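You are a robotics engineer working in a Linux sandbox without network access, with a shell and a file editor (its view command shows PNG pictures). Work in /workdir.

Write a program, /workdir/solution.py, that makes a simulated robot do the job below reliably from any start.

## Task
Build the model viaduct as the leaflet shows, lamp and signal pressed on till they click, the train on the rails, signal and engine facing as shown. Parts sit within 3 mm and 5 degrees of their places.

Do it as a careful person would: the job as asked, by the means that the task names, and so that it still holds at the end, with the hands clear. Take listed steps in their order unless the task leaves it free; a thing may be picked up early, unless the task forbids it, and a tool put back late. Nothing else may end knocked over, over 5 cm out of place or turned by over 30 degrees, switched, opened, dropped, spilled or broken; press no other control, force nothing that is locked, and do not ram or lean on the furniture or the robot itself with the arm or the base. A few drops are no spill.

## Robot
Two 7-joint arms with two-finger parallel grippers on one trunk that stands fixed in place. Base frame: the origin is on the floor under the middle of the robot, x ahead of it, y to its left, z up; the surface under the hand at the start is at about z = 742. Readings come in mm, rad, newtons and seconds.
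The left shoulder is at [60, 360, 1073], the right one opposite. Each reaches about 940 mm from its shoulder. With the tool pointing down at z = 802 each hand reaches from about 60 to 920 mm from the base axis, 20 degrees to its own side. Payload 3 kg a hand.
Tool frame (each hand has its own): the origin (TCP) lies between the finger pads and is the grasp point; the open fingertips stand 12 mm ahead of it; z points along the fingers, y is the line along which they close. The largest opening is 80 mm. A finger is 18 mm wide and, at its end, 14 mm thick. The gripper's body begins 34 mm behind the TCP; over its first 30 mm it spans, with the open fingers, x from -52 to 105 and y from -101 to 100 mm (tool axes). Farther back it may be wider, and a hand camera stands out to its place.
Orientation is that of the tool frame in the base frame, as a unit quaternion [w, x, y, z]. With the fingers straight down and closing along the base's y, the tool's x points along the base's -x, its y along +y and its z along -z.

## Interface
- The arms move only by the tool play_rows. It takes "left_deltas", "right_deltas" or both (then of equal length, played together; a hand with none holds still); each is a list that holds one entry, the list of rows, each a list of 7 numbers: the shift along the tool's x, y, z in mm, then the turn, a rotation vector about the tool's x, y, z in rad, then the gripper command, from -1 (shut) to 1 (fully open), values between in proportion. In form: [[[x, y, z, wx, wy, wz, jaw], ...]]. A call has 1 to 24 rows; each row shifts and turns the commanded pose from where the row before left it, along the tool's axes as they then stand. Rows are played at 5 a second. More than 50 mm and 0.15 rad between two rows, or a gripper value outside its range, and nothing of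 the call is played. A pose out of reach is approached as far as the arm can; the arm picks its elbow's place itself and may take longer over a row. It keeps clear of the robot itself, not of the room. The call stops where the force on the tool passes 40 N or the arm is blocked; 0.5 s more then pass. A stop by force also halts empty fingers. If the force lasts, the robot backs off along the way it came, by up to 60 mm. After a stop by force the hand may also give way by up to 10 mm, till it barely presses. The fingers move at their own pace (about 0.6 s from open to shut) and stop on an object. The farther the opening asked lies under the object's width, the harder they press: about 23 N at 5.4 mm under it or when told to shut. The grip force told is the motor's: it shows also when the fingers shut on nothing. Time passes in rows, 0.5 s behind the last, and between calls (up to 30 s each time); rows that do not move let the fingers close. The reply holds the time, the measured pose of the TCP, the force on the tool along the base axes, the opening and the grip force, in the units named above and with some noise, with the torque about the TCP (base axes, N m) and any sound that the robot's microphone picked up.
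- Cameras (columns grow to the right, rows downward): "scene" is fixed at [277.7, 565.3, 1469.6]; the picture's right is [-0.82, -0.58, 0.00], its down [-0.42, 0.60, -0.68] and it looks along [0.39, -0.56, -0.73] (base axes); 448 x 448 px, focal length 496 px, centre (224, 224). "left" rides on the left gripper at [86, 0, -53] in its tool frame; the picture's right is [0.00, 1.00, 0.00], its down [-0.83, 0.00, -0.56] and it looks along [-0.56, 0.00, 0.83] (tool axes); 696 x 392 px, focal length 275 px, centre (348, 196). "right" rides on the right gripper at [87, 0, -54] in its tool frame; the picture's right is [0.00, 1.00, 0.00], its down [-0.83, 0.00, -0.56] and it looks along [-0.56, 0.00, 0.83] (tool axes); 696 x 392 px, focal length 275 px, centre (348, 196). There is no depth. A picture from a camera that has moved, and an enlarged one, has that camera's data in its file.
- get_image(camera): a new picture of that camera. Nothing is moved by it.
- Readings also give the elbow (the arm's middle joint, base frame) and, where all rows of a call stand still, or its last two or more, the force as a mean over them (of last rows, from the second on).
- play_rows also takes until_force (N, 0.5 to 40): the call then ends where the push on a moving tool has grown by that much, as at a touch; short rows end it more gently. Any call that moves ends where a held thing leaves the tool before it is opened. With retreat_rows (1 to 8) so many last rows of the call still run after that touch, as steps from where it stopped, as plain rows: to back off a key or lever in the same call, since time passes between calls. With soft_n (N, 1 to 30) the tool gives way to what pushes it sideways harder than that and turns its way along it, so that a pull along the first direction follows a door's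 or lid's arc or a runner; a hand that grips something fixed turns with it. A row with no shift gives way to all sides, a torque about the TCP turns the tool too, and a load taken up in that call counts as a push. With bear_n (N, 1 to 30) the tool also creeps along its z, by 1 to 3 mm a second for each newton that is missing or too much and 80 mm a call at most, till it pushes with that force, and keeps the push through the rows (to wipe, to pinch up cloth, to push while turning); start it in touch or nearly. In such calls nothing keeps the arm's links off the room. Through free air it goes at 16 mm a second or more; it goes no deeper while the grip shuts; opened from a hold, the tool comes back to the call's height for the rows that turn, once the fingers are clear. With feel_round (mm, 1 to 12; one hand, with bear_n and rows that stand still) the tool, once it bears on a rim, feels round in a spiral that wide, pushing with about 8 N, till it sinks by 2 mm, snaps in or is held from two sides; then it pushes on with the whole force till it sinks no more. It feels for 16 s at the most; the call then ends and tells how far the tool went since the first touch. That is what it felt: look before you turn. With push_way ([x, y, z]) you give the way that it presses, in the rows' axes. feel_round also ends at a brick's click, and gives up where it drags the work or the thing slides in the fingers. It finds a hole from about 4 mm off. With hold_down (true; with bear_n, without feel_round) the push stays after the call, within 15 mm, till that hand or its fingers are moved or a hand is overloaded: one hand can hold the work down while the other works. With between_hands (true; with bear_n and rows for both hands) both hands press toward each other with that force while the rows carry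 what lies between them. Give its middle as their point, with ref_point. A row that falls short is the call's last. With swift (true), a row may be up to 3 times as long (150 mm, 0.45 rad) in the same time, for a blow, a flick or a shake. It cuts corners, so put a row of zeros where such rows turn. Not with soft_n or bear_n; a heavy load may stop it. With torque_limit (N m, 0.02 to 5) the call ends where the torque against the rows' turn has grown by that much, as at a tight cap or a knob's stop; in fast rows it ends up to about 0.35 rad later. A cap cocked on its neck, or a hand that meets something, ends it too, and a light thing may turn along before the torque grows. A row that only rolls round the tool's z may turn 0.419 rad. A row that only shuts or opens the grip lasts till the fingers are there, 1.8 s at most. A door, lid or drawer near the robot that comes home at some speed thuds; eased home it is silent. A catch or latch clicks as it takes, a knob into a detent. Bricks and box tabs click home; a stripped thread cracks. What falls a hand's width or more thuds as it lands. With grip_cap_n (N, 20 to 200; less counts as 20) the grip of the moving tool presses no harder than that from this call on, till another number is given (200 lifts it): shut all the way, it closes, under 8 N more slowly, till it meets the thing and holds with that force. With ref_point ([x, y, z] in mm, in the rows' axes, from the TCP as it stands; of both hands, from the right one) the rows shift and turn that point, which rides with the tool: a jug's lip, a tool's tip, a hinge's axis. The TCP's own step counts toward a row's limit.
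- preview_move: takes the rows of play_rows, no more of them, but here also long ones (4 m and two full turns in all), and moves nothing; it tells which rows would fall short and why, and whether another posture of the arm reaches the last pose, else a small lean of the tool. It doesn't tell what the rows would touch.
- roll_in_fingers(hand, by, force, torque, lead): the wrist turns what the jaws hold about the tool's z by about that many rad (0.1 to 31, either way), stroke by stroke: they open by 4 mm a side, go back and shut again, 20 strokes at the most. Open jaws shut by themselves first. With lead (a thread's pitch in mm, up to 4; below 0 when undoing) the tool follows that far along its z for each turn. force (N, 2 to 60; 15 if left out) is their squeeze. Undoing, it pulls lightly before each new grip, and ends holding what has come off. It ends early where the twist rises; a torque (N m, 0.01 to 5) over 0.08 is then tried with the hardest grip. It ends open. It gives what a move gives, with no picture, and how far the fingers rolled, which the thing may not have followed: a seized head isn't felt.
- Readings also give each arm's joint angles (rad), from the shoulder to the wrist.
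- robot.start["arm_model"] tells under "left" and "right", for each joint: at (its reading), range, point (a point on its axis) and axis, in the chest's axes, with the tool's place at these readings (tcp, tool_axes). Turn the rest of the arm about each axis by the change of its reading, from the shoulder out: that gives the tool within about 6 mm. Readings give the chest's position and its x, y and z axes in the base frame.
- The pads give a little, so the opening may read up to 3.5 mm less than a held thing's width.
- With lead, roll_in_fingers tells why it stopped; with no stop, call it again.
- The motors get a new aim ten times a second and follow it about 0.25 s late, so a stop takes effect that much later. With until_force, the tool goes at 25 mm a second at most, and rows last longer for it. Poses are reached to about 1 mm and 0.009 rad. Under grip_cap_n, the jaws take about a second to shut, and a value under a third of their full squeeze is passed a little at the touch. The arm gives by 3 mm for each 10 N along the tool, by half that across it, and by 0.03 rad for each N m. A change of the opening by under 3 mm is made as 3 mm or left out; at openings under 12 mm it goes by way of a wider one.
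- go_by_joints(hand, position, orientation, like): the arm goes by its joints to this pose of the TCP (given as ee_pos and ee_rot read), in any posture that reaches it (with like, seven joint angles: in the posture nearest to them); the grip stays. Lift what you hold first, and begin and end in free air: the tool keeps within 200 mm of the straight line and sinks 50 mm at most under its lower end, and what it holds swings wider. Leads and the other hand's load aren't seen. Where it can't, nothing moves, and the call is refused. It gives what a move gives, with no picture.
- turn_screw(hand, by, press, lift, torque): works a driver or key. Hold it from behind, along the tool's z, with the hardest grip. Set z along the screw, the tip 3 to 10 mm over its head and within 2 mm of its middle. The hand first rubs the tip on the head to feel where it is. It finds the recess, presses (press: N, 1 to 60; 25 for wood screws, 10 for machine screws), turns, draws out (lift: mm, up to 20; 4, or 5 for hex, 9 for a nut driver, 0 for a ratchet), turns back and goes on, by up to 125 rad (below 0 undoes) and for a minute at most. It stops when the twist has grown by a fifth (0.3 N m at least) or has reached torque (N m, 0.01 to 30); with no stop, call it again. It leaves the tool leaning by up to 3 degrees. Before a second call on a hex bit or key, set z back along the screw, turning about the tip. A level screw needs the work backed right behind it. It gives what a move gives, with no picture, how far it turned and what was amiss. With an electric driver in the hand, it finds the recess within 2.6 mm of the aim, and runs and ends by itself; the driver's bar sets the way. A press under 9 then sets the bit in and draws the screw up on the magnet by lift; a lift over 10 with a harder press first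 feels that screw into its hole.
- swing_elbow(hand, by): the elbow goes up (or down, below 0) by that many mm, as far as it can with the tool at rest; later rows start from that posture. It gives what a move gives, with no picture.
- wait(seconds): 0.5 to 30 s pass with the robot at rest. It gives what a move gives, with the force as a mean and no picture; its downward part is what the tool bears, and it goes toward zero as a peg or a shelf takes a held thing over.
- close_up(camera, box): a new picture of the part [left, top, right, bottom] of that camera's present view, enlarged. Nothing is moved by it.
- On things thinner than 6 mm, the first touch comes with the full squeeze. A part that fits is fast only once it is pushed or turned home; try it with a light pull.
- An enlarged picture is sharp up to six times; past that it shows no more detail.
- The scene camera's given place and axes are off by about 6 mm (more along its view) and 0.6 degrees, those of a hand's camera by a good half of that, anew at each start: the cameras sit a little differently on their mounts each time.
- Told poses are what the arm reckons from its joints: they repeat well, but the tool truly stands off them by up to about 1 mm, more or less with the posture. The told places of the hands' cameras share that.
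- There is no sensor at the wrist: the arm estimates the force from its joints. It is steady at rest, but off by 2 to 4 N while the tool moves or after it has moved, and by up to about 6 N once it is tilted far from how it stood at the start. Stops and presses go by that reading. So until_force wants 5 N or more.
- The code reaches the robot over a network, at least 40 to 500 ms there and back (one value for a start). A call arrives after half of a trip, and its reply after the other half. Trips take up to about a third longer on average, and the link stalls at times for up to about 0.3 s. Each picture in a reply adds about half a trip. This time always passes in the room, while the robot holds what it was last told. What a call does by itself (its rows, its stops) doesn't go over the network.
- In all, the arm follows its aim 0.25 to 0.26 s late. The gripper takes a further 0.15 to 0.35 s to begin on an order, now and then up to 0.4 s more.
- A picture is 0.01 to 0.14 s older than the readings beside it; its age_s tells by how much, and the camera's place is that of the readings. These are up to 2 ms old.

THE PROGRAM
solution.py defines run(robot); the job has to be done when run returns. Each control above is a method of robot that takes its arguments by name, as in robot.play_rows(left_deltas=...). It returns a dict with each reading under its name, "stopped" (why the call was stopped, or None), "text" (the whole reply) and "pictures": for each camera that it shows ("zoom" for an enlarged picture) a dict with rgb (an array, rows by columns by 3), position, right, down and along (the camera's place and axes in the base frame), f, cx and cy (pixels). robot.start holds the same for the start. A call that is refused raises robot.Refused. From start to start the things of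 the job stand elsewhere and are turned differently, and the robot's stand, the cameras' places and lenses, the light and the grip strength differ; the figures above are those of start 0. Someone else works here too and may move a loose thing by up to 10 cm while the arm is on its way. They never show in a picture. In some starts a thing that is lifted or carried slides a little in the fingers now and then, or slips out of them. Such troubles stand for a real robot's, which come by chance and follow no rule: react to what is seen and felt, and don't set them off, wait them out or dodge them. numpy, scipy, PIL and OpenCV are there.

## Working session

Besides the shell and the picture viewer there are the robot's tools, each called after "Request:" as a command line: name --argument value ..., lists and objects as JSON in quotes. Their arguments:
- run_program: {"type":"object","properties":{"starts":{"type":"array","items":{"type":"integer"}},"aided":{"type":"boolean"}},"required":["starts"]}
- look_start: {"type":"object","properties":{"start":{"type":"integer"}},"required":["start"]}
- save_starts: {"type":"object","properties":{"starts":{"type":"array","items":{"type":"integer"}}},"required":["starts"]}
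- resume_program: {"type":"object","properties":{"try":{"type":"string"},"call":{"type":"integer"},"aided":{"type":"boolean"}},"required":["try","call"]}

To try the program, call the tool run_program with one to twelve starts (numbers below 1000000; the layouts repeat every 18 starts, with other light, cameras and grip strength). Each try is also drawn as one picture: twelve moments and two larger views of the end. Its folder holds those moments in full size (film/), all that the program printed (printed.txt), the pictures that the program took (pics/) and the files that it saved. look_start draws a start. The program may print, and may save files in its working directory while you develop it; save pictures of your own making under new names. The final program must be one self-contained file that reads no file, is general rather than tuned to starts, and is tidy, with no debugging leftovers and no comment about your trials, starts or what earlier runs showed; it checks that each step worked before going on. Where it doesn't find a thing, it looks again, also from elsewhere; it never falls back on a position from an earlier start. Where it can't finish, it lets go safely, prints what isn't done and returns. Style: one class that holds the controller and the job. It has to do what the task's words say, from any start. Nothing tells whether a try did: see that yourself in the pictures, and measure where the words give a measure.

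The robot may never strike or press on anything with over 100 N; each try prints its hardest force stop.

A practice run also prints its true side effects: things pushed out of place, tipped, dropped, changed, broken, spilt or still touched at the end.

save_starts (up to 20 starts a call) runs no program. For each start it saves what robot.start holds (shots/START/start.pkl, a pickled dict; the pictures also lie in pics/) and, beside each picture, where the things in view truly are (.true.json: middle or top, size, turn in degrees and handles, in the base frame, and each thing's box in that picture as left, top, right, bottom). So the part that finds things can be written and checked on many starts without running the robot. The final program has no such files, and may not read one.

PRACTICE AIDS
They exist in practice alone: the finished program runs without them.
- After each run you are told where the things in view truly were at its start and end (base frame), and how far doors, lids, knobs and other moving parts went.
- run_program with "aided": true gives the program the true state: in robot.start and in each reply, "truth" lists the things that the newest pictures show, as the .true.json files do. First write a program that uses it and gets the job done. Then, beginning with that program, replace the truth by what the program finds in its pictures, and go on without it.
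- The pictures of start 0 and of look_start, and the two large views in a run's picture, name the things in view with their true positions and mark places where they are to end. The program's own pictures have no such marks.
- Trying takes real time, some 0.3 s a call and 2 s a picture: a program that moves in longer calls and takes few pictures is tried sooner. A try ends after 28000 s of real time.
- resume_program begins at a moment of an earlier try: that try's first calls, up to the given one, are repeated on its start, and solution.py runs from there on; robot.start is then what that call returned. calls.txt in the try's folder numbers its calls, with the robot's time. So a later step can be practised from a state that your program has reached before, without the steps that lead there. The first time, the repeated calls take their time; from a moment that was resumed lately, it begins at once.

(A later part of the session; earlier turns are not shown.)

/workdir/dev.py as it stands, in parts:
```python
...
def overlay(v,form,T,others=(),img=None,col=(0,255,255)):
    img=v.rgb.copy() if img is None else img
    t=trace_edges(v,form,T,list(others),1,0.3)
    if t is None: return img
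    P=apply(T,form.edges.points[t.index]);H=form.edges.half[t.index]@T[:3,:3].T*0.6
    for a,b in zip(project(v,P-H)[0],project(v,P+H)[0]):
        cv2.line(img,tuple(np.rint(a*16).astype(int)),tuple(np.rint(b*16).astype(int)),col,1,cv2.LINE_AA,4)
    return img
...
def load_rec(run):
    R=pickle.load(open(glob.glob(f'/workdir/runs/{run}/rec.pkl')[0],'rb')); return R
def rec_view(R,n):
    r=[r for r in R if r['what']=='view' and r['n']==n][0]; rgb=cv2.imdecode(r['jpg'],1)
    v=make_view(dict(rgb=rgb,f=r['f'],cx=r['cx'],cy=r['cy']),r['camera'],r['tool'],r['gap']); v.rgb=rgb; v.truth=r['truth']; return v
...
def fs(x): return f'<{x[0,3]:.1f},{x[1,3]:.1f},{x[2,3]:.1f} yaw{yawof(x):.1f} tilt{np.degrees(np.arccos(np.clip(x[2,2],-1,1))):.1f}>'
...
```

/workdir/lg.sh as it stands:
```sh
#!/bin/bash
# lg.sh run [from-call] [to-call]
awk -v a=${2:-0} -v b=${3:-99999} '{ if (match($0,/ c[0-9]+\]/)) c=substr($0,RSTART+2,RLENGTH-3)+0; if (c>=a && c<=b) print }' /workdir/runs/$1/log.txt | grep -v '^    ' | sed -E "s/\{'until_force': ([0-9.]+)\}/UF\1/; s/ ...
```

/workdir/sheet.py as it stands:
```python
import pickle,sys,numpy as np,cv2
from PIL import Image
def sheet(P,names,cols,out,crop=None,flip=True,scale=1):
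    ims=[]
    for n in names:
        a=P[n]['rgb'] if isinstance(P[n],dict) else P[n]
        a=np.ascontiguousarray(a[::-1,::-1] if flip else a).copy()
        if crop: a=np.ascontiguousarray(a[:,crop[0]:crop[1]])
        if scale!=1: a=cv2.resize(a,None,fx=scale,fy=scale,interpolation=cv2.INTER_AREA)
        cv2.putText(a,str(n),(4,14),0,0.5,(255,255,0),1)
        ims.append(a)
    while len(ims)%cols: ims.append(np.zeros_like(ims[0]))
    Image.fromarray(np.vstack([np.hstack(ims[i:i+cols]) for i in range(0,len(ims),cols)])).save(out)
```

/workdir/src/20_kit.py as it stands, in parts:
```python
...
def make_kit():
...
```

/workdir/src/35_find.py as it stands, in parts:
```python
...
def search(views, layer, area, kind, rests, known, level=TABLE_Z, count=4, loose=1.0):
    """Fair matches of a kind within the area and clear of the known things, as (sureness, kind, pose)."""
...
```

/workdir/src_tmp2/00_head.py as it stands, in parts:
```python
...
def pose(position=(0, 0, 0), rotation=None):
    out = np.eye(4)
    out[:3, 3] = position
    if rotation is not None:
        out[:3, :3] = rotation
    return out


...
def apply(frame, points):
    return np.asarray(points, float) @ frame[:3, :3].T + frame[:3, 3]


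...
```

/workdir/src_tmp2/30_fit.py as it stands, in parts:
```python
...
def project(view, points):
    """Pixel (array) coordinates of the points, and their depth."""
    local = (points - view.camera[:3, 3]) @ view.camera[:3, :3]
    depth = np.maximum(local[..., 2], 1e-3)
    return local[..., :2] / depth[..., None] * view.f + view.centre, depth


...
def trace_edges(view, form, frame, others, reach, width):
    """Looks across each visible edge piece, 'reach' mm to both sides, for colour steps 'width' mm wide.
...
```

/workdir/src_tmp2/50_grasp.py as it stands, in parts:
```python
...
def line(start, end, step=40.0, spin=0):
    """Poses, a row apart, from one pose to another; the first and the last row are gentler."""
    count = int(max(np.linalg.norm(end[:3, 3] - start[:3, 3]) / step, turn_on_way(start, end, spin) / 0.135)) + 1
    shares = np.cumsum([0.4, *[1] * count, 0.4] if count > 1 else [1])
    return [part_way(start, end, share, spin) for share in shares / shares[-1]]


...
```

View /workdir/runs/029_start40/film.png

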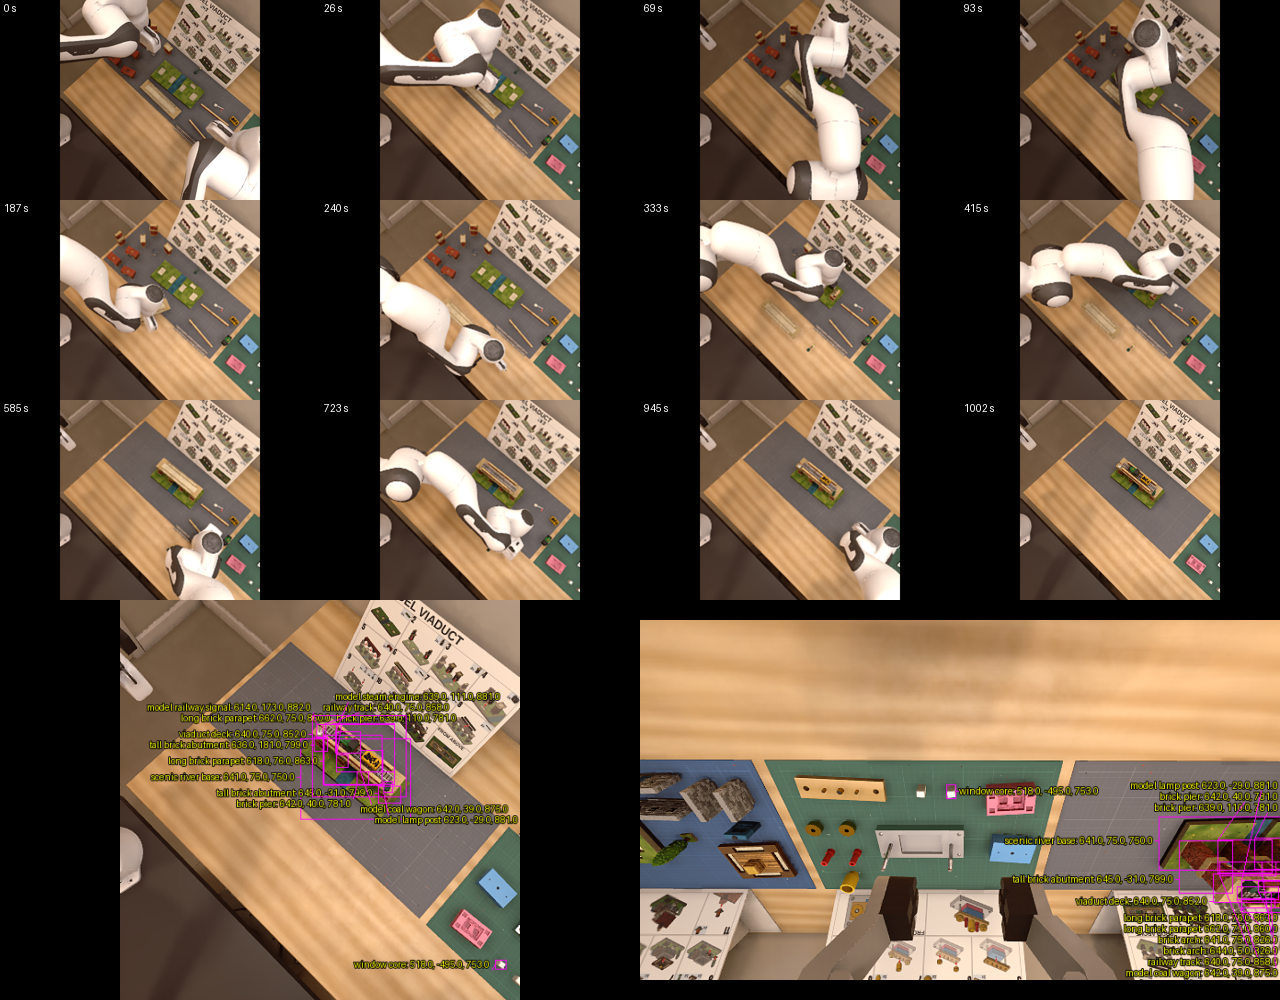

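```bash
cd /workdir; export OMP_NUM_THREADS=1 OPENBLAS_NUM_THREADS=1; cat > d42.py <<'E'
from dev import *
run='029_start40'; R=load_rec(run); K=make_kit(); k=K['parapet']; ims={}
r=[r for r in R if r['what']=='built' and r['n']==72][0]; G=r['prior']
for n in (71,72,91,92,100,102):
    v=rec_view(R,n); T=G if n!=71 else [r for r in R if r['what']=='load' and r['n']==71][0]['frame']
    ims[str(n)]=overlay(v,k,T); print(n,fs(v.camera),v.f)
sheet(ims,list(ims),2,'v/fit.png')
E
python d42.py
```

```text
71 <612.1,182.6,923.9 yaw3.2 tilt131.6> 274.7
72 <612.6,182.9,958.6 yaw2.8 tilt131.4> 274.7
91 <571.0,-48.0,1056.6 yaw125.5 tilt154.8> 521.7
92 <560.0,195.1,1064.0 yaw55.6 tilt155.1> 521.7
100 <641.3,17.4,949.3 yaw-177.4 tilt145.5> 375.4
102 <569.5,54.8,1056.2 yaw55.0 tilt154.7> 521.7
```

View /workdir/v/fit.png

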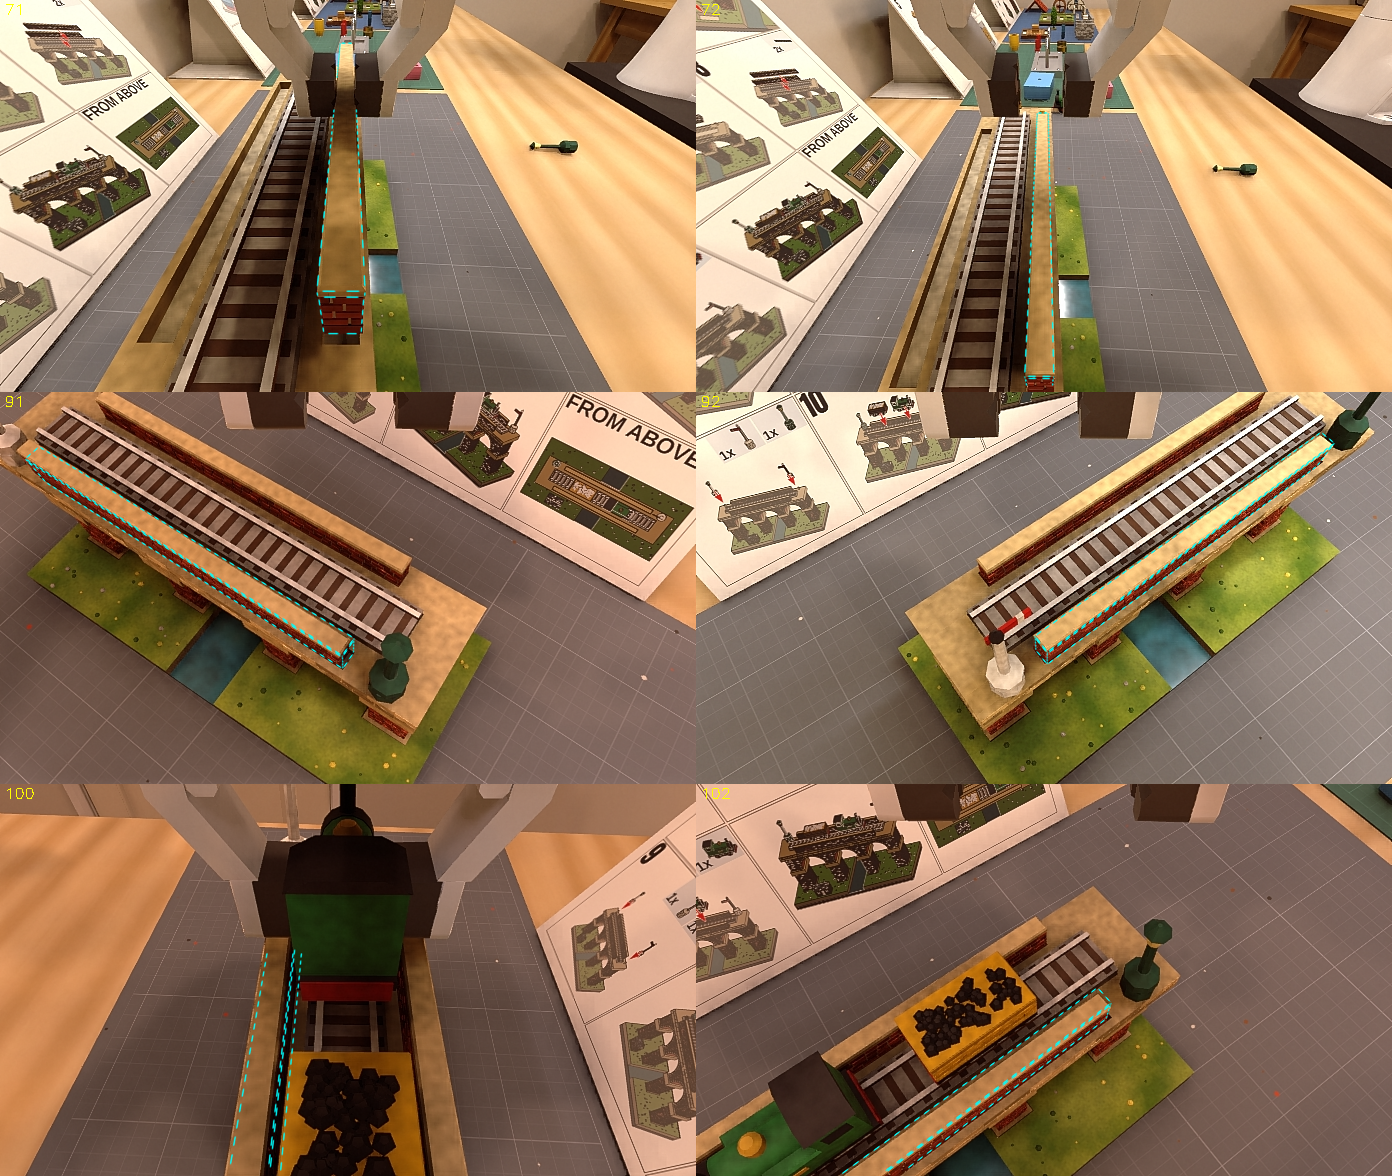

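```bash
cd /workdir; export OMP_NUM_THREADS=1 OPENBLAS_NUM_THREADS=1; cat > d43.py <<'E'
from dev import *
run='029_start40'; R=load_rec(run); K=make_kit(); k=K['parapet']; ims={}
r=[r for r in R if r['what']=='built' and r['n']==72][0]; G=r['prior']
print([ (q['n']) for q in R if q['what']=='view'][-8:])
for n,e,s in ((72,1,4),(76,1,4),(92,1,6),(93,1,6),(89,1,2),(86,1,2),(91,-1,6),(90,-1,6),(80,-1,2)):
    v=rec_view(R,n); T=G; p=apply(G,(85,0,8)); q=apply(G,(-85,0,8)); p=p if (p[1]>q[1])==(e>0) else q
    c=project(v,p)[0]; M=np.array([[s,0,200-s*c[0]],[0,s,200-s*c[1]]],float); img=cv2.warpAffine(v.rgb,M,(400,400),flags=cv2.INTER_CUBIC); img=(255*(img/255)**.7).astype(np.uint8)
    t=trace_edges(v,k,T,[],1,.3)
    if t is not None:
      P=apply(T,k.edges.points[t.index]);H=k.edges.half[t.index]@T[:3,:3].T*.4
      for p,q in zip(project(v,P-H)[0]@M[:,:2].T+M[:,2],project(v,P+H)[0]@M[:,:2].T+M[:,2]): cv2.line(img,tuple(np.rint(p*16).astype(int)),tuple(np.rint(q*16).astype(int)),(0,255,255),1,cv2.LINE_AA,4)
    ims[f'{n} {e}']=img
sheet(ims,list(ims),3,'v/fit.png')
E
python d43.py
```

```text
[98, 99, 100, 101, 102, 103, 104, 105]
```

View /workdir/v/fit.png

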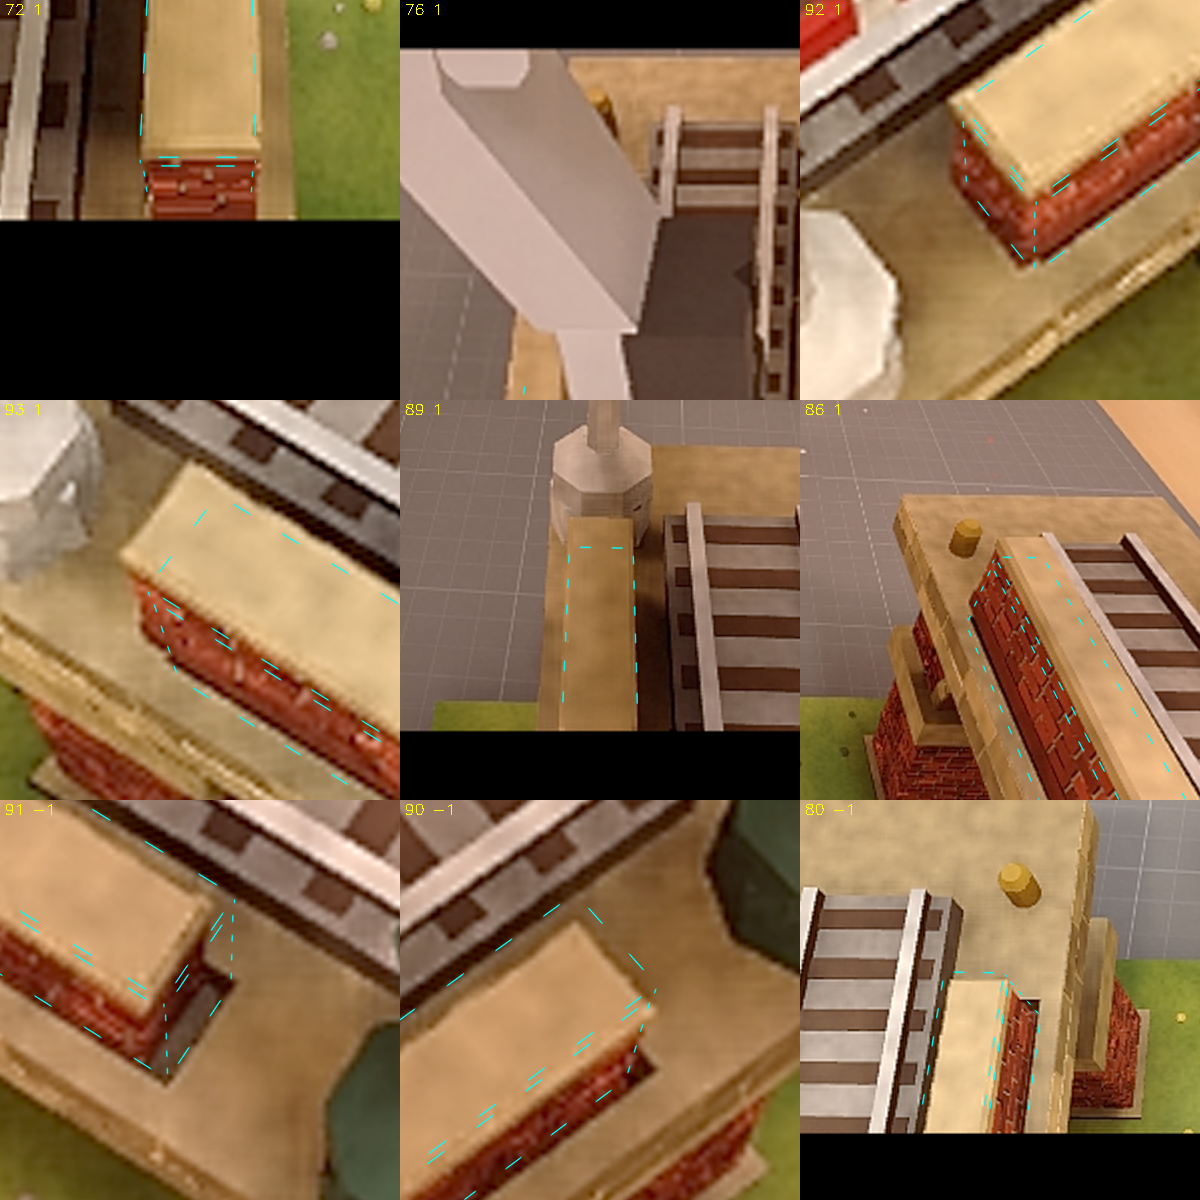

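```bash
cd /workdir; export OMP_NUM_THREADS=1 OPENBLAS_NUM_THREADS=1; cat > d44.py <<'E'
from dev import *
run='029_start40'; R=load_rec(run); K=make_kit(); k=K['parapet']; ims={}
def crop(v,p,s,forms):
    c=project(v,p)[0]; M=np.array([[s,0,200-s*c[0]],[0,s,200-s*c[1]]],float); img=cv2.warpAffine(v.rgb,M,(400,400),flags=cv2.INTER_CUBIC); img=(255*(img/255)**.7).astype(np.uint8)
    for (k,T),col in zip(forms,((0,255,255),(255,0,255),(255,255,0))):
      t=trace_edges(v,k,T,[],1,.3)
      if t is None: continue
      P=apply(T,k.edges.points[t.index]);H=k.edges.half[t.index]@T[:3,:3].T*.6
      for p,q in zip(project(v,P-H)[0]@M[:,:2].T+M[:,2],project(v,P+H)[0]@M[:,:2].T+M[:,2]): cv2.line(img,tuple(np.rint(p*16).astype(int)),tuple(np.rint(q*16).astype(int)),col,1,cv2.LINE_AA,4)
    return img
if __name__=='__main__':
  for n in (69,70,71):
    v=rec_view(R,n); r=[r for r in R if r.get('n')==n and r.get('name')=='parapet'][0]; forms=[(k,r['frame'])]
    s=[r for r in R if r.get('n')==n and r['what']=='site']
    if s: forms.append((K['deck'],s[0]['frame']@pose((0,0,99))))
    for e in (85,-85): ims[f'{n} {e}']=crop(v,apply(r['frame'],(e,0,8)),3 if e>0 else 5,forms)
  sheet(ims,list(ims),3,'v/fit.png')
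E
python d44.py
cat > d45.py <<'E'
import re,glob,collections,numpy as np
# contact heights at seating
out=collections.defaultdict(list)
for f in sorted(glob.glob('runs/0[12][0-9]_*/log.txt')):
    if int(f[5:8])<19: continue
    L=open(f).read().split('\n')
    for i,l in enumerate(L):
        m=re.search(r'built v(\d+) (\w+) ([\d.]+)',l)
        if not m or m[2] in('lamp','signal'): continue
        seg=[]; j=i-1
        while j>0 and ' miss ' not in L[j] and i-j<9: seg.append(L[j]); j-=1
        if ' miss ' not in L[j]: continue
        seg=seg[::-1]; uf=[s for s in seg if "'until_force': 7" in s]
        if not uf: continue
        z=lambda s:float(re.search(r't=\d+ \[ *[-\d.]+ +[-\d.]+ +([-\d.]+)',s)[1]); ez=lambda s:float(re.search(r'err \[ *[-\d.]+ +[-\d.]+ +([-\d.]+)',s)[1])
        h=z(seg[0])-ez(seg[0]); Fz=float(re.search(r'F \[[^,]+,[^,]+, ([-\d.]+)',uf[-1])[1])
        out[m[2]].append((round(z(uf[-1])-h,1),Fz,len(uf),'stopped' in uf[-1],f[5:-8]+':'+m[1]))
for k,v in out.items():
    d=np.array([x[0] for x in v]); print(k,len(v),np.percentile(d,[0,10,50,90,100]),'stops',sum(x[3] for x in v)); print('    ',sorted(v,reverse=True)[:6])
E
python d45.py
```

```text
abutment 48 [-10.4  -9.7  -9.2  -8.7  -8.3] stops 12
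     [(-8.3, 5.1, 1, False, '021_start37:34'), (-8.4, 2.4, 1, False, '021_start44:28'), (-8.6, 6.1, 1, False, '029_start50:29'), (-8.6, 1.0, 1, True, '021_start53:24'), (-8.7, 4.7, 1, False, '019_start34:36'), (-8.7, 1.4, 1, True, '029_start53:24')]
pier 46 [-10.6   -9.75  -9.3   -8.9   -8.6 ] stops 9
     [(-8.6, 2.8, 1, True, '019_start33:34'), (-8.7, 4.2, 1, False, '019_start34:40'), (-8.7, 3.8, 1, False, '021_start53:32'), (-8.7, -1.2, 1, True, '021_start44:36'), (-8.9, 3.6, 1, False, '021_start50:33'), (-8.9, 1.8, 1, False, '029_start44:36')]
hut 23 [-10.7  -10.    -9.4   -8.36  -8.1 ] stops 8
     [(-8.1, -1.1, 1, True, '019_start34:48'), (-8.2, -0.2, 1, True, '029_start30:56'), (-8.3, 5.5, 1, False, '021_start39:40'), (-8.6, 3.8, 1, False, '029_start44:48'), (-8.7, 5.0, 1, True, '021_start42:39'), (-9.0, -0.7, 1, True, '021_start38:45')]
arch 69 [-44.7  -43.62 -41.6  -40.98 -40.6 ] stops 2
     [(-40.6, 5.4, 2, False, '021_start39:48'), (-40.7, 5.3, 2, False, '021_start43:50'), (-40.7, 0.1, 2, True, '021_start38:53'), (-40.7, 0.0, 2, True, '021_start53:48'), (-40.8, 5.7, 2, False, '021_start38:49'), (-40.8, 2.7, 2, False, '019_start34:56')]
deck 23 [-11.   -10.38  -9.7   -9.02  -8.9 ] stops 2
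     [(-8.9, 4.9, 1, False, '021_start42:55'), (-9.0, 4.5, 1, False, '021_start53:56'), (-9.0, -1.0, 1, True, '021_start50:57'), (-9.1, 1.4, 1, True, '021_start40:99'), (-9.3, 4.8, 1, False, '019_start27:59'), (-9.3, 3.8, 1, False, '029_start30:72')]
track 22 [-10.9  -10.58  -9.65  -8.82  -8.4 ] stops 2
     [(-8.4, 6.2, 1, False, '021_start42:59'), (-8.7, 4.8, 1, False, '019_start30:68'), (-8.8, 1.1, 1, True, '029_start37:64'), (-9.0, 4.7, 1, False, '021_start53:60'), (-9.3, 5.7, 1, False, '019_start28:79'), (-9.3, 4.8, 1, False, '019_start23:84')]
parapet 45 [-11.6  -11.08 -10.    -9.04  -7.7 ] stops 7
     [(-7.7, 0.6, 2, True, '029_start40:72'), (-8.2, 4.4, 1, True, '021_start42:67'), (-8.3, 5.0, 1, True, '021_start42:63'), (-8.3, 2.1, 1, True, '019_start28:84'), (-9.0, 6.1, 1, False, '021_start38:73'), (-9.1, 5.5, 1, False, '029_start44:81')]
wagon 22 [-9.9  -9.69 -8.7  -7.91 -7.6 ] stops 6
     [(-7.6, 3.9, 1, True, '021_start50:223'), (-7.6, 2.7, 1, True, '019_start27:92'), (-7.9, 4.7, 1, False, '029_start47:98'), (-8.0, 6.4, 1, False, '021_start43:113'), (-8.1, 7.5, 1, False, '019_start33:106'), (-8.1, 4.4, 1, False, '021_start44:100')]
engine 21 [-11.2 -10.6  -9.5  -9.   -8.4] stops 4
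     [(-8.4, 1.5, 1, True, '021_start53:93'), (-8.6, 2.0, 1, True, '019_start27:96'), (-9.0, 2.0, 1, True, '029_start53:95'), (-9.1, 6.9, 1, False, '019_start33:110'), (-9.1, 5.6, 1, False, '029_start44:123'), (-9.1, 5.5, 1, False, '021_start44:104')]
```

View /workdir/v/fit.png

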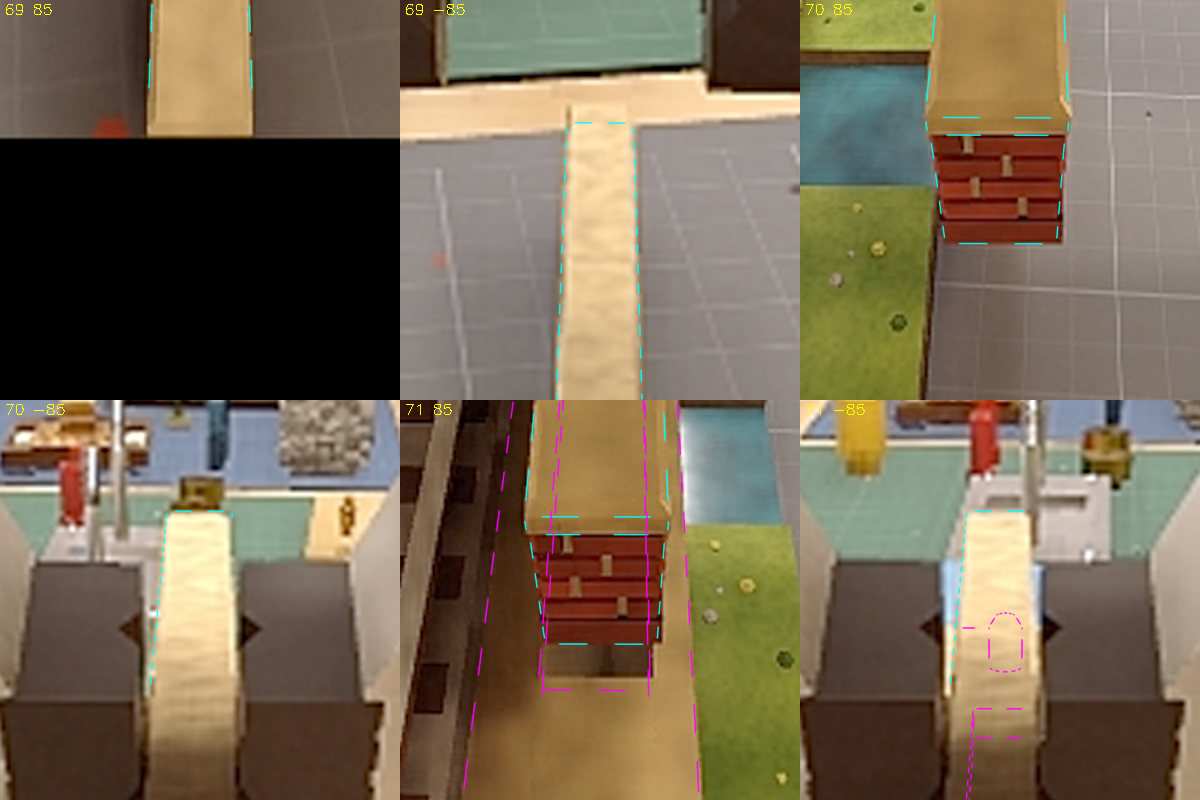

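```bash
cd /workdir; W=170 ./lg.sh 029_start37 295 327 | grep -vE 'state' | cut -c1-150; echo; W=170 ./lg.sh 029_start44 236 266 | grep -vE 'state'| cut -c1-150
```

```text
[c295] loose v69 parapet 0.97 <629.3,-334.3,742.4 yaw94.5 tilt2.1> d [ 1.2 0.8 -0.3] [-0.1 0. -0. ]
[c296] play r 4 UF10 t=699 [ 626.5 -332.3 803.9] err [-0.3 -0.8 0.1] 0.39 F [0.3, 1.0, 1.0] gap 17.00 el 1307 
[c297] play r 9 UF7 t=702 [ 628. -331.8 769.3] err [-0.1 -0.4 0.5] 0.25 F [0.3, -0.1, 0.8] gap 17.00 el 1286 
[c298] play r 1 t=703 [ 627.9 -331.8 769.5] err [-0.2 -0.4 0.7] 0.25 F [0.3, -0.2, 0.8] gap 7.00 el 1286 
[c299] play r 5 t=705 [ 628. -331.4 793.6] err [-0. 0.2 -0.5] 0.25 F [0.3, 0.1, 0.6] gap 7.00 el 1299 
[c300] play r 24 t=711 [ 520.1 -243.4 832. ] err [ 0.1 0.4 -0.4] 0.56 F [0.5, -0.6, 0.2] gap 6.80 el 1355 
[c301] play r 24 t=717 [491.2 -95.6 856.5] err [ 0.3 -0.3 -0.6] 0.35 F [0.1, -1.6, -0.2] gap 6.80 el 1359 
[c302] play r 5 t=719 [541.2 -88.6 906.2] err [ 0.3 0.6 -0.3] 0.26 F [-0.1, -0.5, -0.1] gap 6.80 el 1362 
[c303] load v70 parapet 0.91 <540.4,-86.3,879.3 yaw-86.9 tilt0.8> d [0.1 0.6 0.1] [ 0.3 -0.1 -0.1]
[c303] site v70 asm 0.79 <619.4,-82.0,741.5 yaw-86.6 tilt0.8> d [ 0.3 0.2 -0.3] [-0. -0.2 -0.1]
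[c304] play r 7 t=722 [596.2 -86.9 899.4] err [-0.1 0.1 -0.8] 0.25 F [0.9, -0.2, -0.6] gap 6.80 el 1339 
[c305] play r 5 UF10 t=724 [596.3 -87.3 889. ] err [ 0.1 -0.1 0.4] 0.51 F [0.0, -0.7, -0.3] gap 6.80 el 1335 
[c306] load v71 parapet 0.99 <595.7,-84.7,862.5 yaw-86.9 tilt2.4> d [0. 0.2 0.4] [-2.2 -0.1 -0. ]
[c306] site v71 asm 0.77 <619.3,-82.0,741.5 yaw-86.6 tilt0.8> d [ 0.2 0.2 -0.1] [-0. -0.2 -0.1]
[c306] miss [1.3 0.9 5.3]
[c307] play r 2 UF10 t=727 [596.8 -88.3 887.3] err [ 0.4 -0.4 -0.3] 0.50 F [0.3, -1.5, -0.5] gap 6.80 el 1335 
[c308] load v72 parapet 0.92 <596.3,-84.9,861.0 yaw-87.0 tilt0.7> d [-0. -0.1 -0. ] [ 0.2 -0. -0. ]
[c308] site v72 asm 0.78 <619.3,-81.9,741.5 yaw-86.6 tilt0.8> d [ 0.2 0.3 -0.1] [-0. -0.2 -0. ]
[c308] miss [0.8 1.2 0.6]
[c309] play r 1 UF10 t=729 [597.3 -87. 886.1] err [ 0.7 -0.1 -0.3] 0.39 F [-0.4, -0.3, -0.3] gap 6.80 el 1334 
[c310] play r 11 UF7 t=732 [597.1 -87.3 880.3] err [ 0.5 -0.4 0. ] 0.60 F [0.5, -0.5, 0.7] gap 6.80 el 1332 STOP9
[c311] play r 6 UF7 t=734 [597.2 -87.5 880.1] err [ 0.6 -0.6 0. ] 0.47 F [-0.1, -1.2, 0.9] gap 7.00 el 1332 STOP5
[c312] play r 4 t=735 [597. -86.7 891.1] err [0.4 0.2 0. ] 0.38 F [0.7, 0.0, -0.7] gap 7.00 el 1336 
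[c313] play r 2 UF10 t=737 [596.6 -88.1 888.7] err [ 0.2 -0.1 0.7] 0.37 F [0.5, -0.2, 0.2] gap 7.00 el 1334 
[c314] load v73 parapet 0.95 <595.8,-85.8,862.9 yaw-86.9 tilt0.6> d [ 0.1 -0.8 0.8] [-0.4 -0. 0.1]
[c314] site v73 asm 0.78 <619.3,-82.0,741.6 yaw-86.5 tilt0.9> d [ 0.3 0.1 -0.1] [ 0. -0.3 -0. ]
[c314] miss [1.2 1.8 2.8]
[c315] play r 2 UF10 t=739 [596.3 -87.3 887. ] err [ 0.1 0.1 -0.1] 0.52 F [1.6, -1.0, 0.1] gap 7.00 el 1334 
[c316] load v74 parapet 0.89 <595.7,-84.6,861.6 yaw-86.8 tilt1.5> d [0.1 0.3 0.1] [-0.9 -0.2 0.1]
[c316] site v74 asm 0.78 <619.4,-82.0,741.5 yaw-86.6 tilt0.8> d [ 0.2 0.1 -0.1] [-0. -0.3 -0. ]
[c316] miss [1.3 0.6 2.5]
[c317] play r 1 UF10 t=742 [597.4 -87. 885.5] err [0.2 0.5 0.4] 0.41 F [-0.1, -1.6, 0.0] gap 7.00 el 1333 
[c318] play r 11 UF7 t=744 [597.7 -86.9 880.6] err [0.5 0.6 0. ] 0.69 F [0.2, -1.4, -0.4] gap 7.00 el 1332 STOP7
[c319] play r 7 UF7 t=746 [597.2 -87.3 880.3] err [0. 0.2 0. ] 0.63 F [1.1, -1.0, -0.2] gap 7.00 el 1332 STOP5
[c320] play r 4 t=747 [597. -87.3 891.7] err [-0.2 0.2 0.4] 0.63 F [-0.3, -1.2, -1.0] gap 7.00 el 1335 
[c321] play r 2 UF10 t=749 [596.1 -88. 886.3] err [-0.2 -0. -0.6] 0.05 F [0.7, -0.5, -0.1] gap 7.00 el 1335 
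[c322] load v75 parapet 0.59 <595.3,-84.8,860.9 yaw-86.2 tilt1.4> d [-0.1 -0.1 -0. ] [1. 0. 0.4]
[c322] site v75 asm 0.77 <619.4,-81.9,741.4 yaw-86.6 tilt0.8> d [ 0.2 0.3 -0.1] [-0. -0.3 -0. ]
[c322] miss [1.9 1.5 1.8]
[c323] play r 1 UF10 t=751 [597.8 -86.6 885.3] err [ 0.3 -0.2 -0.4] 0.16 F [-1.2, -1.0, -0.8] gap 7.00 el 1334 
[c324] play r 11 UF7 t=754 [597.7 -86.7 878.4] err [ 0.2 -0.3 0. ] 0.33 F [0.2, 0.5, 0.1] gap 7.00 el 1331 STOP10
[c325] play r 6 UF7 t=756 [597.8 -86.9 878.4] err [ 0.3 -0.5 0. ] 0.33 F [0.5, 0.5, 0.0] gap 7.00 el 1331 STOP6
[c326] play r 4 t=758 [597.7 -86.7 889.8] err [ 0.2 -0.3 0.4] 0.33 F [0.8, 0.4, 0.2] gap 7.00 el 1334 
[c326] MISHAP the parapet does not go in
[c327] play r 5 t=760 [597.7 -86.9 914.9] err [ 0.1 -0.4 0.3] 0.33 F [0.0, -0.5, -1.1] gap 7.00 el 1344 

[c236] play l 24 t=583 [569.2 -61.4 829.6] err [ 1.4 -0.6 0.1] 0.22 F [-0.1, -1.4, -2.6] gap 35.70 el 1267 
[c237] play l 6 t=584 [633.2 -73. 905.1] err [0.7 0.7 0.6] 0.22 F [-1.8, -0.5, -4.0] gap 35.70 el 1256 
[c238] load v58 arch 0.76 <633.7,-73.2,869.5 yaw91.6 tilt0.6> d [-0.2 -0.1 -0.1] [ 0. -0.3 -0.2]
[c238] site v58 asm 0.94 <687.5,-72.7,742.5 yaw-88.5 tilt0.4> d [0.1 0.1 0.3] [-0.6 -0.2 -0.1]
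[c239] play l 7 t=587 [688.4 -71.5 899.1] err [ 0.8 -0.2 0.1] 0.52 F [0.7, -1.2, -3.0] gap 35.70 el 1207 
[c240] play l 5 UF10 t=589 [688.2 -71.7 886.3] err [ 0.5 0.2 -0.3] 0.49 F [-1.2, -1.6, -3.6] gap 35.70 el 1200 
[c241] load v59 arch 0.75 <688.8,-71.9,850.8 yaw92.2 tilt0.2> d [ 0. -0. -0.] [ 0. -0.1 0.1]
[c241] site v59 asm 0.94 <687.6,-73.1,742.1 yaw-88.5 tilt0.5> d [-0. -0. 0.4] [-0.5 -0.1 -0. ]
[c241] miss [1.7 0.8 0.8]
[c242] play l 1 UF10 t=591 [686.1 -72.3 885.5] err [-0.3 -0.2 0.1] 0.28 F [-0.3, -0.8, -3.7] gap 35.70 el 1203 
[c243] play l 24 UF7 t=596 [686.6 -72.1 852.3] err [ 0.2 -0. 0.7] 0.28 F [0.2, -2.4, -1.9] gap 35.70 el 1188 
[c244] play l 9 UF7 t=598 [686.7 -72. 841.7] err [0.3 0.1 2.3] 0.37 F [-0.5, -1.1, -0.6] gap 35.70 el 1182 
[c245] play l 1 t=600 [686.7 -71.8 840.6] err [0.3 0.3 1.2] 0.37 F [0.8, -3.0, -2.5] gap 44.70 el 1182 
[c246] play l 7 t=602 [686.8 -71.7 886.1] err [0.1 0.3 1.2] 0.37 F [1.3, -1.8, -1.2] gap 44.70 el 1203 
[c247] built v60 arch 0.97 <687.0,-72.5,805.9 yaw91.2 tilt0.4> d [-0.5 -0.1 -0.2] [ 0.4 0.3 -0.3]
[c247] PLAN deck left cost 0.14 w 58.20 lean 0 0 from <404.5,-150.1,740.0 yaw-89.8 tilt0.2> to slot
[c248] play l 1 t=604 [686.8 -71.7 886. ] err [0. 0.2 0.6] 0.37 F [1.3, -1.9, -1.2] gap 66.90 el 1203 
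[c249] play l 13 t=608 [ 404.2 -133.9 804.7] err [-0. -1.8 -0.3] 0.33 F [0.3, -0.3, -2.0] gap 66.90 el 1288 
[c250] loose v61 deck 0.82 <404.4,-150.8,739.9 yaw-89.8 tilt0.1> d [-0. -0.7 -0.1] [-0. 0.2 0. ]
[c251] play l 4 UF10 t=610 [ 405.3 -133.5 790.4] err [ 0.9 -0.7 0.5] 0.39 F [-0.9, 0.0, -1.2] gap 66.90 el 1280 
[c252] play l 10 UF7 t=613 [ 405. -133.9 755. ] err [ 0.6 -1.1 0.1] 0.39 F [-0.7, -1.8, -1.2] gap 66.90 el 1259 
[c253] play l 1 t=614 [ 404.8 -133.6 754.9] err [ 0.4 -0.8 -0. ] 0.28 F [-0.1, -2.2, -1.4] gap 57.60 el 1259 
[c254] play l 5 t=616 [ 404.4 -133.8 779.7] err [-0.1 -0.7 -0.2] 0.28 F [0.1, -1.3, -5.1] gap 57.60 el 1273 
[c255] play l 22 t=621 [631.5 -55.9 884.7] err [-0.8 0.9 0. ] 0.44 F [-1.0, -1.3, -4.4] gap 57.60 el 1257 
[c256] load v62 deck 0.94 <632.8,-73.2,869.7 yaw-88.4 tilt0.1> d [-0.3 -0.5 -0.3] [-0. 0. -0.3]
[c256] site v62 asm 0.91 <687.5,-72.2,742.2 yaw-88.5 tilt0.1> d [-0.1 0. 0. ] [-0. 0. -0.]
[c257] play l 5 t=624 [687.5 -54. 879.1] err [ 0.1 0.3 -0.4] 0.56 F [0.4, -2.2, -5.2] gap 57.60 el 1212 
[c258] play l 5 UF10 t=626 [687.5 -53.5 868.4] err [0.1 0.9 0.9] 0.54 F [0.9, 0.3, -2.0] gap 57.60 el 1207 
[c259] load v63 deck 0.95 <689.0,-70.8,853.3 yaw-87.9 tilt0.0> d [-0. 0. -0.] [ 0. -0. -0.]
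[c259] site v63 asm 0.90 <687.6,-72.2,742.2 yaw-88.5 tilt0.1> d [-0. 0. -0.] [-0. 0. -0.]
[c259] miss [2.5 1.6 1.3]
[c260] play l 2 UF10 t=628 [687.6 -53.5 868.6] err [0.2 0.8 1.1] 0.58 F [1.0, 0.2, -2.0] gap 57.60 el 1207 
[c261] load v64 deck 0.95 <689.1,-70.7,853.3 yaw-87.9 tilt0.0> d [ 0. 0. -0.] [ 0. 0. -0.]
[c261] site v64 asm 0.92 <687.6,-72.2,742.2 yaw-88.5 tilt0.1> d [-0. 0. 0.] [ 0. 0. -0.]
[c261] miss [2.6 1.6 1.3]
[c262] play l 2 UF10 t=630 [687.6 -53.5 868.6] err [0.2 0.8 1.1] 0.57 F [0.9, 0.3, -2.0] gap 57.60 el 1207 
[c263] load v65 deck 0.95 <689.1,-70.7,853.3 yaw-87.9 tilt0.1> d [ 0. 0. -0.] [0. 0. 0.]
[c263] site v65 asm 0.92 <687.6,-72.2,742.2 yaw-88.5 tilt0.1> d [-0. 0. 0.] [ 0. 0. -0.]
[c263] miss [2.6 1.6 1.3]
[c264] play l 2 UF10 t=632 [687.6 -53.5 868.6] err [0.2 0.8 1.1] 0.59 F [0.9, 0.4, -2.0] gap 57.60 el 1207 
[c265] load v66 deck 0.95 <689.1,-70.7,853.3 yaw-87.9 tilt0.1> d [-0. -0. -0.] [-0. 0. 0.]
[c265] site v66 asm 0.92 <687.6,-72.2,742.2 yaw-88.5 tilt0.1> d [-0. 0. 0.] [ 0. 0. -0.]
[c265] miss [2.6 1.6 1.3]
[c265] MISHAP the deck will not line up
[c266] play l 5 t=635 [687.3 -53.7 893.5] err [-0.1 0.6 1. ] 0.59 F [-0.2, 0.3, -1.8] gap 57.60 el 1218 
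```

```bash
cd /workdir; W=170 ./lg.sh 029_start44 385 406 | grep -vE 'state'| cut -c1-150; for s in 30 37 44 47 50 53; do echo "== $s"; grep -E 'built v[0-9]+ (parapet|track)' runs/029_start$s/log.txt | tail -n +4 | sed -E 's/.*(parapet|track) ([0-9.]+) <.*> d (.*)/\1 \2 \3/' | tr -s ' ' | tr '\n' ';'; echo; done
```

```text
[c385] play l 1 t=909 [704. 33.5 886.9] err [-0.1 0.9 0.4] 0.34 F [-0.3, -2.1, -1.4] gap 16.80 el 1263 
[c386] play l 7 t=911 [704. 33.4 931.5] err [ 0.6 0.5 -0.1] 0.34 F [0.4, -0.4, -2.9] gap 16.80 el 1280 
[c387] built v91 lamp 0.91 <704.8,31.6,856.3 yaw-85.3 tilt0.3> d [ 0.2 0.9 -0.2] [-0.6 0.9 2.9]
[c387] PLAN signal right cost 20.56 w 4.60 lean 30 66 from <456.4,13.9,749.0 yaw131.5 tilt95.8> to <482.8,0.0,740.0 yaw0.0 tilt0.0>
[c388] play r 1 t=917 [ 378.7 -479.6 1059.8] err [-0.7 0.3 -0.1] 0.26 F [-1.9, -2.5, -0.2] gap 38.70 el 1374 
[c389] play l 16 t=921 [ 376.9 477.6 1059.7] err [-3.1 -2.4 -0.3] 0.40 F [1.2, -0.6, -1.2] gap 16.80 el 1373 
[c390] play r 24 t=926 [ 442.9 -173.2 954.4] err [ 0.8 0.8 -0.3] 0.37 F [-0.5, -3.7, -0.6] gap 38.70 el 1391 
[c391] play r 21 t=931 [488.3 39.7 806.7] err [ 2.1 -0.6 0.7] 0.37 F [-1.0, -1.1, 0.6] gap 38.70 el 1228 
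[c392] loose v92 signal 0.92 <457.1,14.6,748.7 yaw131.7 tilt96.0> d [ 0.6 0.8 -0.4] [-0.5 -0.1 0.2]
[c393] play r 4 UF10 t=933 [488.2 40.8 790.3] err [ 1.6 -0.6 -0.3] 0.29 F [-1.2, -1.8, 1.0] gap 38.70 el 1218 
[c394] play r 9 UF7 t=936 [487.9 40.7 755.5] err [ 1.1 -0.5 -0.1] 0.29 F [-0.7, -2.6, 1.9] gap 38.70 el 1198 
[c395] play r 1 t=937 [488. 40.7 755.5] err [ 1.2 -0.5 -0.1] 0.37 F [-0.4, -2.5, 1.9] gap 3.30 el 1198 
[c396] play r 5 t=939 [488.2 40.8 780.7] err [ 0.9 -0.2 0.2] 0.37 F [-1.6, -0.3, -1.1] gap 3.30 el 1212 
[c397] play r 23 t=944 [482.4 11.3 804.3] err [-0.4 0.3 -0.2] 0.27 F [-1.9, -1.7, -1.2] gap 3.30 el 1156 
[c398] load v93 signal 0.51 <483.6,1.6,763.0 yaw0.1 tilt4.8> d [ 1. -1.1 -2. ] [ 5. -0.2 0.3]
[c399] play r 4 UF10 t=946 [481.5 12.8 789.7] err [-0.4 -0.5 0.4] 0.55 F [-1.5, 0.0, 0.0] gap 3.30 el 1119 
[c400] play r 13 UF5 t=949 [481.9 13.5 775. ] err [-0. 0.2 0. ] 0.51 F [-0.9, -2.4, 1.4] gap 3.30 el 1105 STOP13
[c401] play r 1 t=951 [482. 13.5 775.1] err [0.1 0.2 0.1] 0.43 F [-0.9, -2.3, 0.9] gap 62.70 el 1105 
[c402] play r 7 t=953 [481.8 13.8 819.8] err [-0.3 0.4 -0.2] 0.36 F [-2.3, -2.4, -0.1] gap 62.70 el 1140 
[c402] PLAN signal right cost 2.29 w 4.60 lean 15 15 from <482.9,0.2,740.0 yaw-0.4 tilt0.2> to slot
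[c403] play r 1 t=955 [481.8 13.8 819.7] err [-0.2 0.3 -0.2] 0.43 F [-2.4, -2.4, -0.1] gap 16.50 el 1140 
[c404] play r 18 t=959 [481.2 0.2 821.7] err [-0.6 -0. 1. ] 0.32 F [-1.3, -2.4, -1.9] gap 16.50 el 1327 
[c405] loose v94 signal 0.01 <486.6,0.0,740.1 yaw-3.9 tilt0.4> d [3.6 0.1 0.1] [-0.1 -0.2 -3.5]
[c405] MISHAP the signal is not where it was
[c406] play r 7 t=961 [481. 0.2 865.9] err [-0.5 -0.1 -0.2] 0.26 F [-0.7, -1.8, -1.8] gap 16.50 el 1349 
== 30
track 0.77 [ 0.2 -0. -0.2] [-0.2 0.6 -0.1];parapet 0.72 [-0.1 -0.4 -1.1] [ 0.1 0.7 -0.1];parapet 0.80 [-0. -0. -1.3] [-0.3 -0.5 -0.1];track 0.62 [ 1. 0.1 -1.6] [ 0.5 -1.7 0.1];parapet 0.74 [ 0.1 -0.2 -1.1] [-0.2 0.3 -0.3];parapet 0.98 [ 0.1 0.2 -0.9] [ 0.1 -1. -0. ];parapet 0.70 [-0.1 0.1 -1.3] [-0.3 -0.1 -0.2];parapet 0.92 [ 0.1 0.1 -1.3] [ 0.2 -0.8 0. ];
== 37
track 0.69 [ 0.2 0. -0.2] [-0.1 -0.4 -0.1];parapet 0.67 [-0. -0.3 -0.6] [-0.1 0.3 -0.1];parapet 0.95 [-0.1 0.2 -1.4] [-0.3 -1.1 -0.2];track 0.61 [ 0.6 -0.1 -0.4] [-0.1 -1.1 -0.2];parapet 0.69 [-0.1 -0. -0.3] [0.3 0.2 0.1];parapet 0.99 [-0. 0.4 -1.2] [ 0.1 -1.1 -0.1];parapet 0.89 [-0.3 0. -1.3] [-0.4 -0.9 -0.2];parapet 0.95 [-0.1 0.4 -1. ] [ 0. -0.8 -0.1];
== 44
parapet 0.80 [-0.1 0.1 -0.3] [-0.3 0.5 -0.2];track 0.80 [-0.4 0. 0.4] [0.4 1.7 0.1];parapet 0.75 [ 0.5 0.4 -1. ] [0.6 0.7 0.3];parapet 0.93 [ 0.3 0. -0.5] [ 0.2 -0.7 0.1];track 0.77 [-0.3 -0.2 0.3] [0.2 1.4 0.1];parapet 0.72 [ 0.5 0.5 -1.1] [0.1 0.6 0.1];parapet 0.97 [ 0.2 0.2 -0.5] [ 0.5 -0.7 0.2];track 0.81 [-0.4 0. 0.4] [0.4 1.6 0.1];parapet 0.71 [ 0.5 0.4 -1.1] [0.7 0.9 0.3];parapet 0.93 [ 0.3 0. -0.6] [ 0.2 -0.8 0.1];track 0.78 [-0.4 -0.2 0.4] [0. 1.6 0.1];parapet 0.70 [ 0.4 0.5 -0.8] [0.1 0.2 0.1];parapet 0.95 [ 0.2 0.1 -0.3] [ 0.4 -0.7 0.2];parapet 0.83 [ 0.1 -0.4 -0.9] [ 0. -0.4 -0. ];parapet 0.86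 [ 0.2 -0.3 -0.5] [ 0.8 -0.6 0.3];
== 47
track 0.76 [-0.5 0.5 0.9] [0.7 1.3 0.2];parapet 0.73 [-0.1 0. -0.1] [0.5 0.3 0.2];parapet 0.94 [ 0.1 -0.3 -0.1] [ 0.2 -1. 0.1];track 0.67 [ 0.1 0.1 -0.7] [-0.3 -0.1 -0.1];parapet 0.72 [ 0.4 -0.3 -1.1] [-0.1 0.3 -0.1];parapet 1.00 [ 0.2 -0.4 -0.5] [ 0.4 -1.2 0.1];parapet 0.78 [-0.2 -0.1 -0.7] [ 0.1 -0.6 -0.1];parapet 0.97 [ 0.1 -0.1 -1.4] [-0.3 -0.7 -0.1];
== 50
track 0.79 [-0.3 0.2 0.8] [0.2 1. 0.1];parapet 0.72 [-0.2 -0.2 -0. ] [-0.1 0.3 -0.1];parapet 0.75 [-0.2 -0.6 0.9] [ 0. -0.8 0.1];track 0.52 [ 0.5 0.2 -0.7] [ 0.6 -0.9 0.3];parapet 0.70 [ 0.4 0.2 -1. ] [-0. -0.5 -0. ];parapet 0.89 [ 0.1 -0.5 -1.1] [ 0.5 -1.1 0.2];parapet 0.53 [-0.5 -2. 2.1] [ 0.7 -0.7 0.3];parapet 0.92 [ 0.1 -0.8 -0.9] [ 0.6 -0.9 0.2];
== 53
track 0.75 [-0.3 0.1 0.2] [-0.2 0.5 -0.1];parapet 0.69 [ 0.2 -0.2 -0.8] [0.2 0.6 0. ];parapet 0.86 [ 0.3 0.1 -0.5] [-0.3 -0.6 -0.1];track 0.77 [ 0.2 0.2 -1.3] [ 0.6 -0. 0.3];parapet 0.75 [ 0.2 -0.2 -1.1] [-0.3 -0. -0.1];parapet 0.94 [ 0.6 0.6 -1.7] [ 0.6 -1. 0.1];parapet 0.75 [-0. 0. -0.6] [-0.1 -0.6 -0.1];parapet 0.91 [ 0.2 0.1 -0.6] [ 0.2 -0.8 0.1];
```

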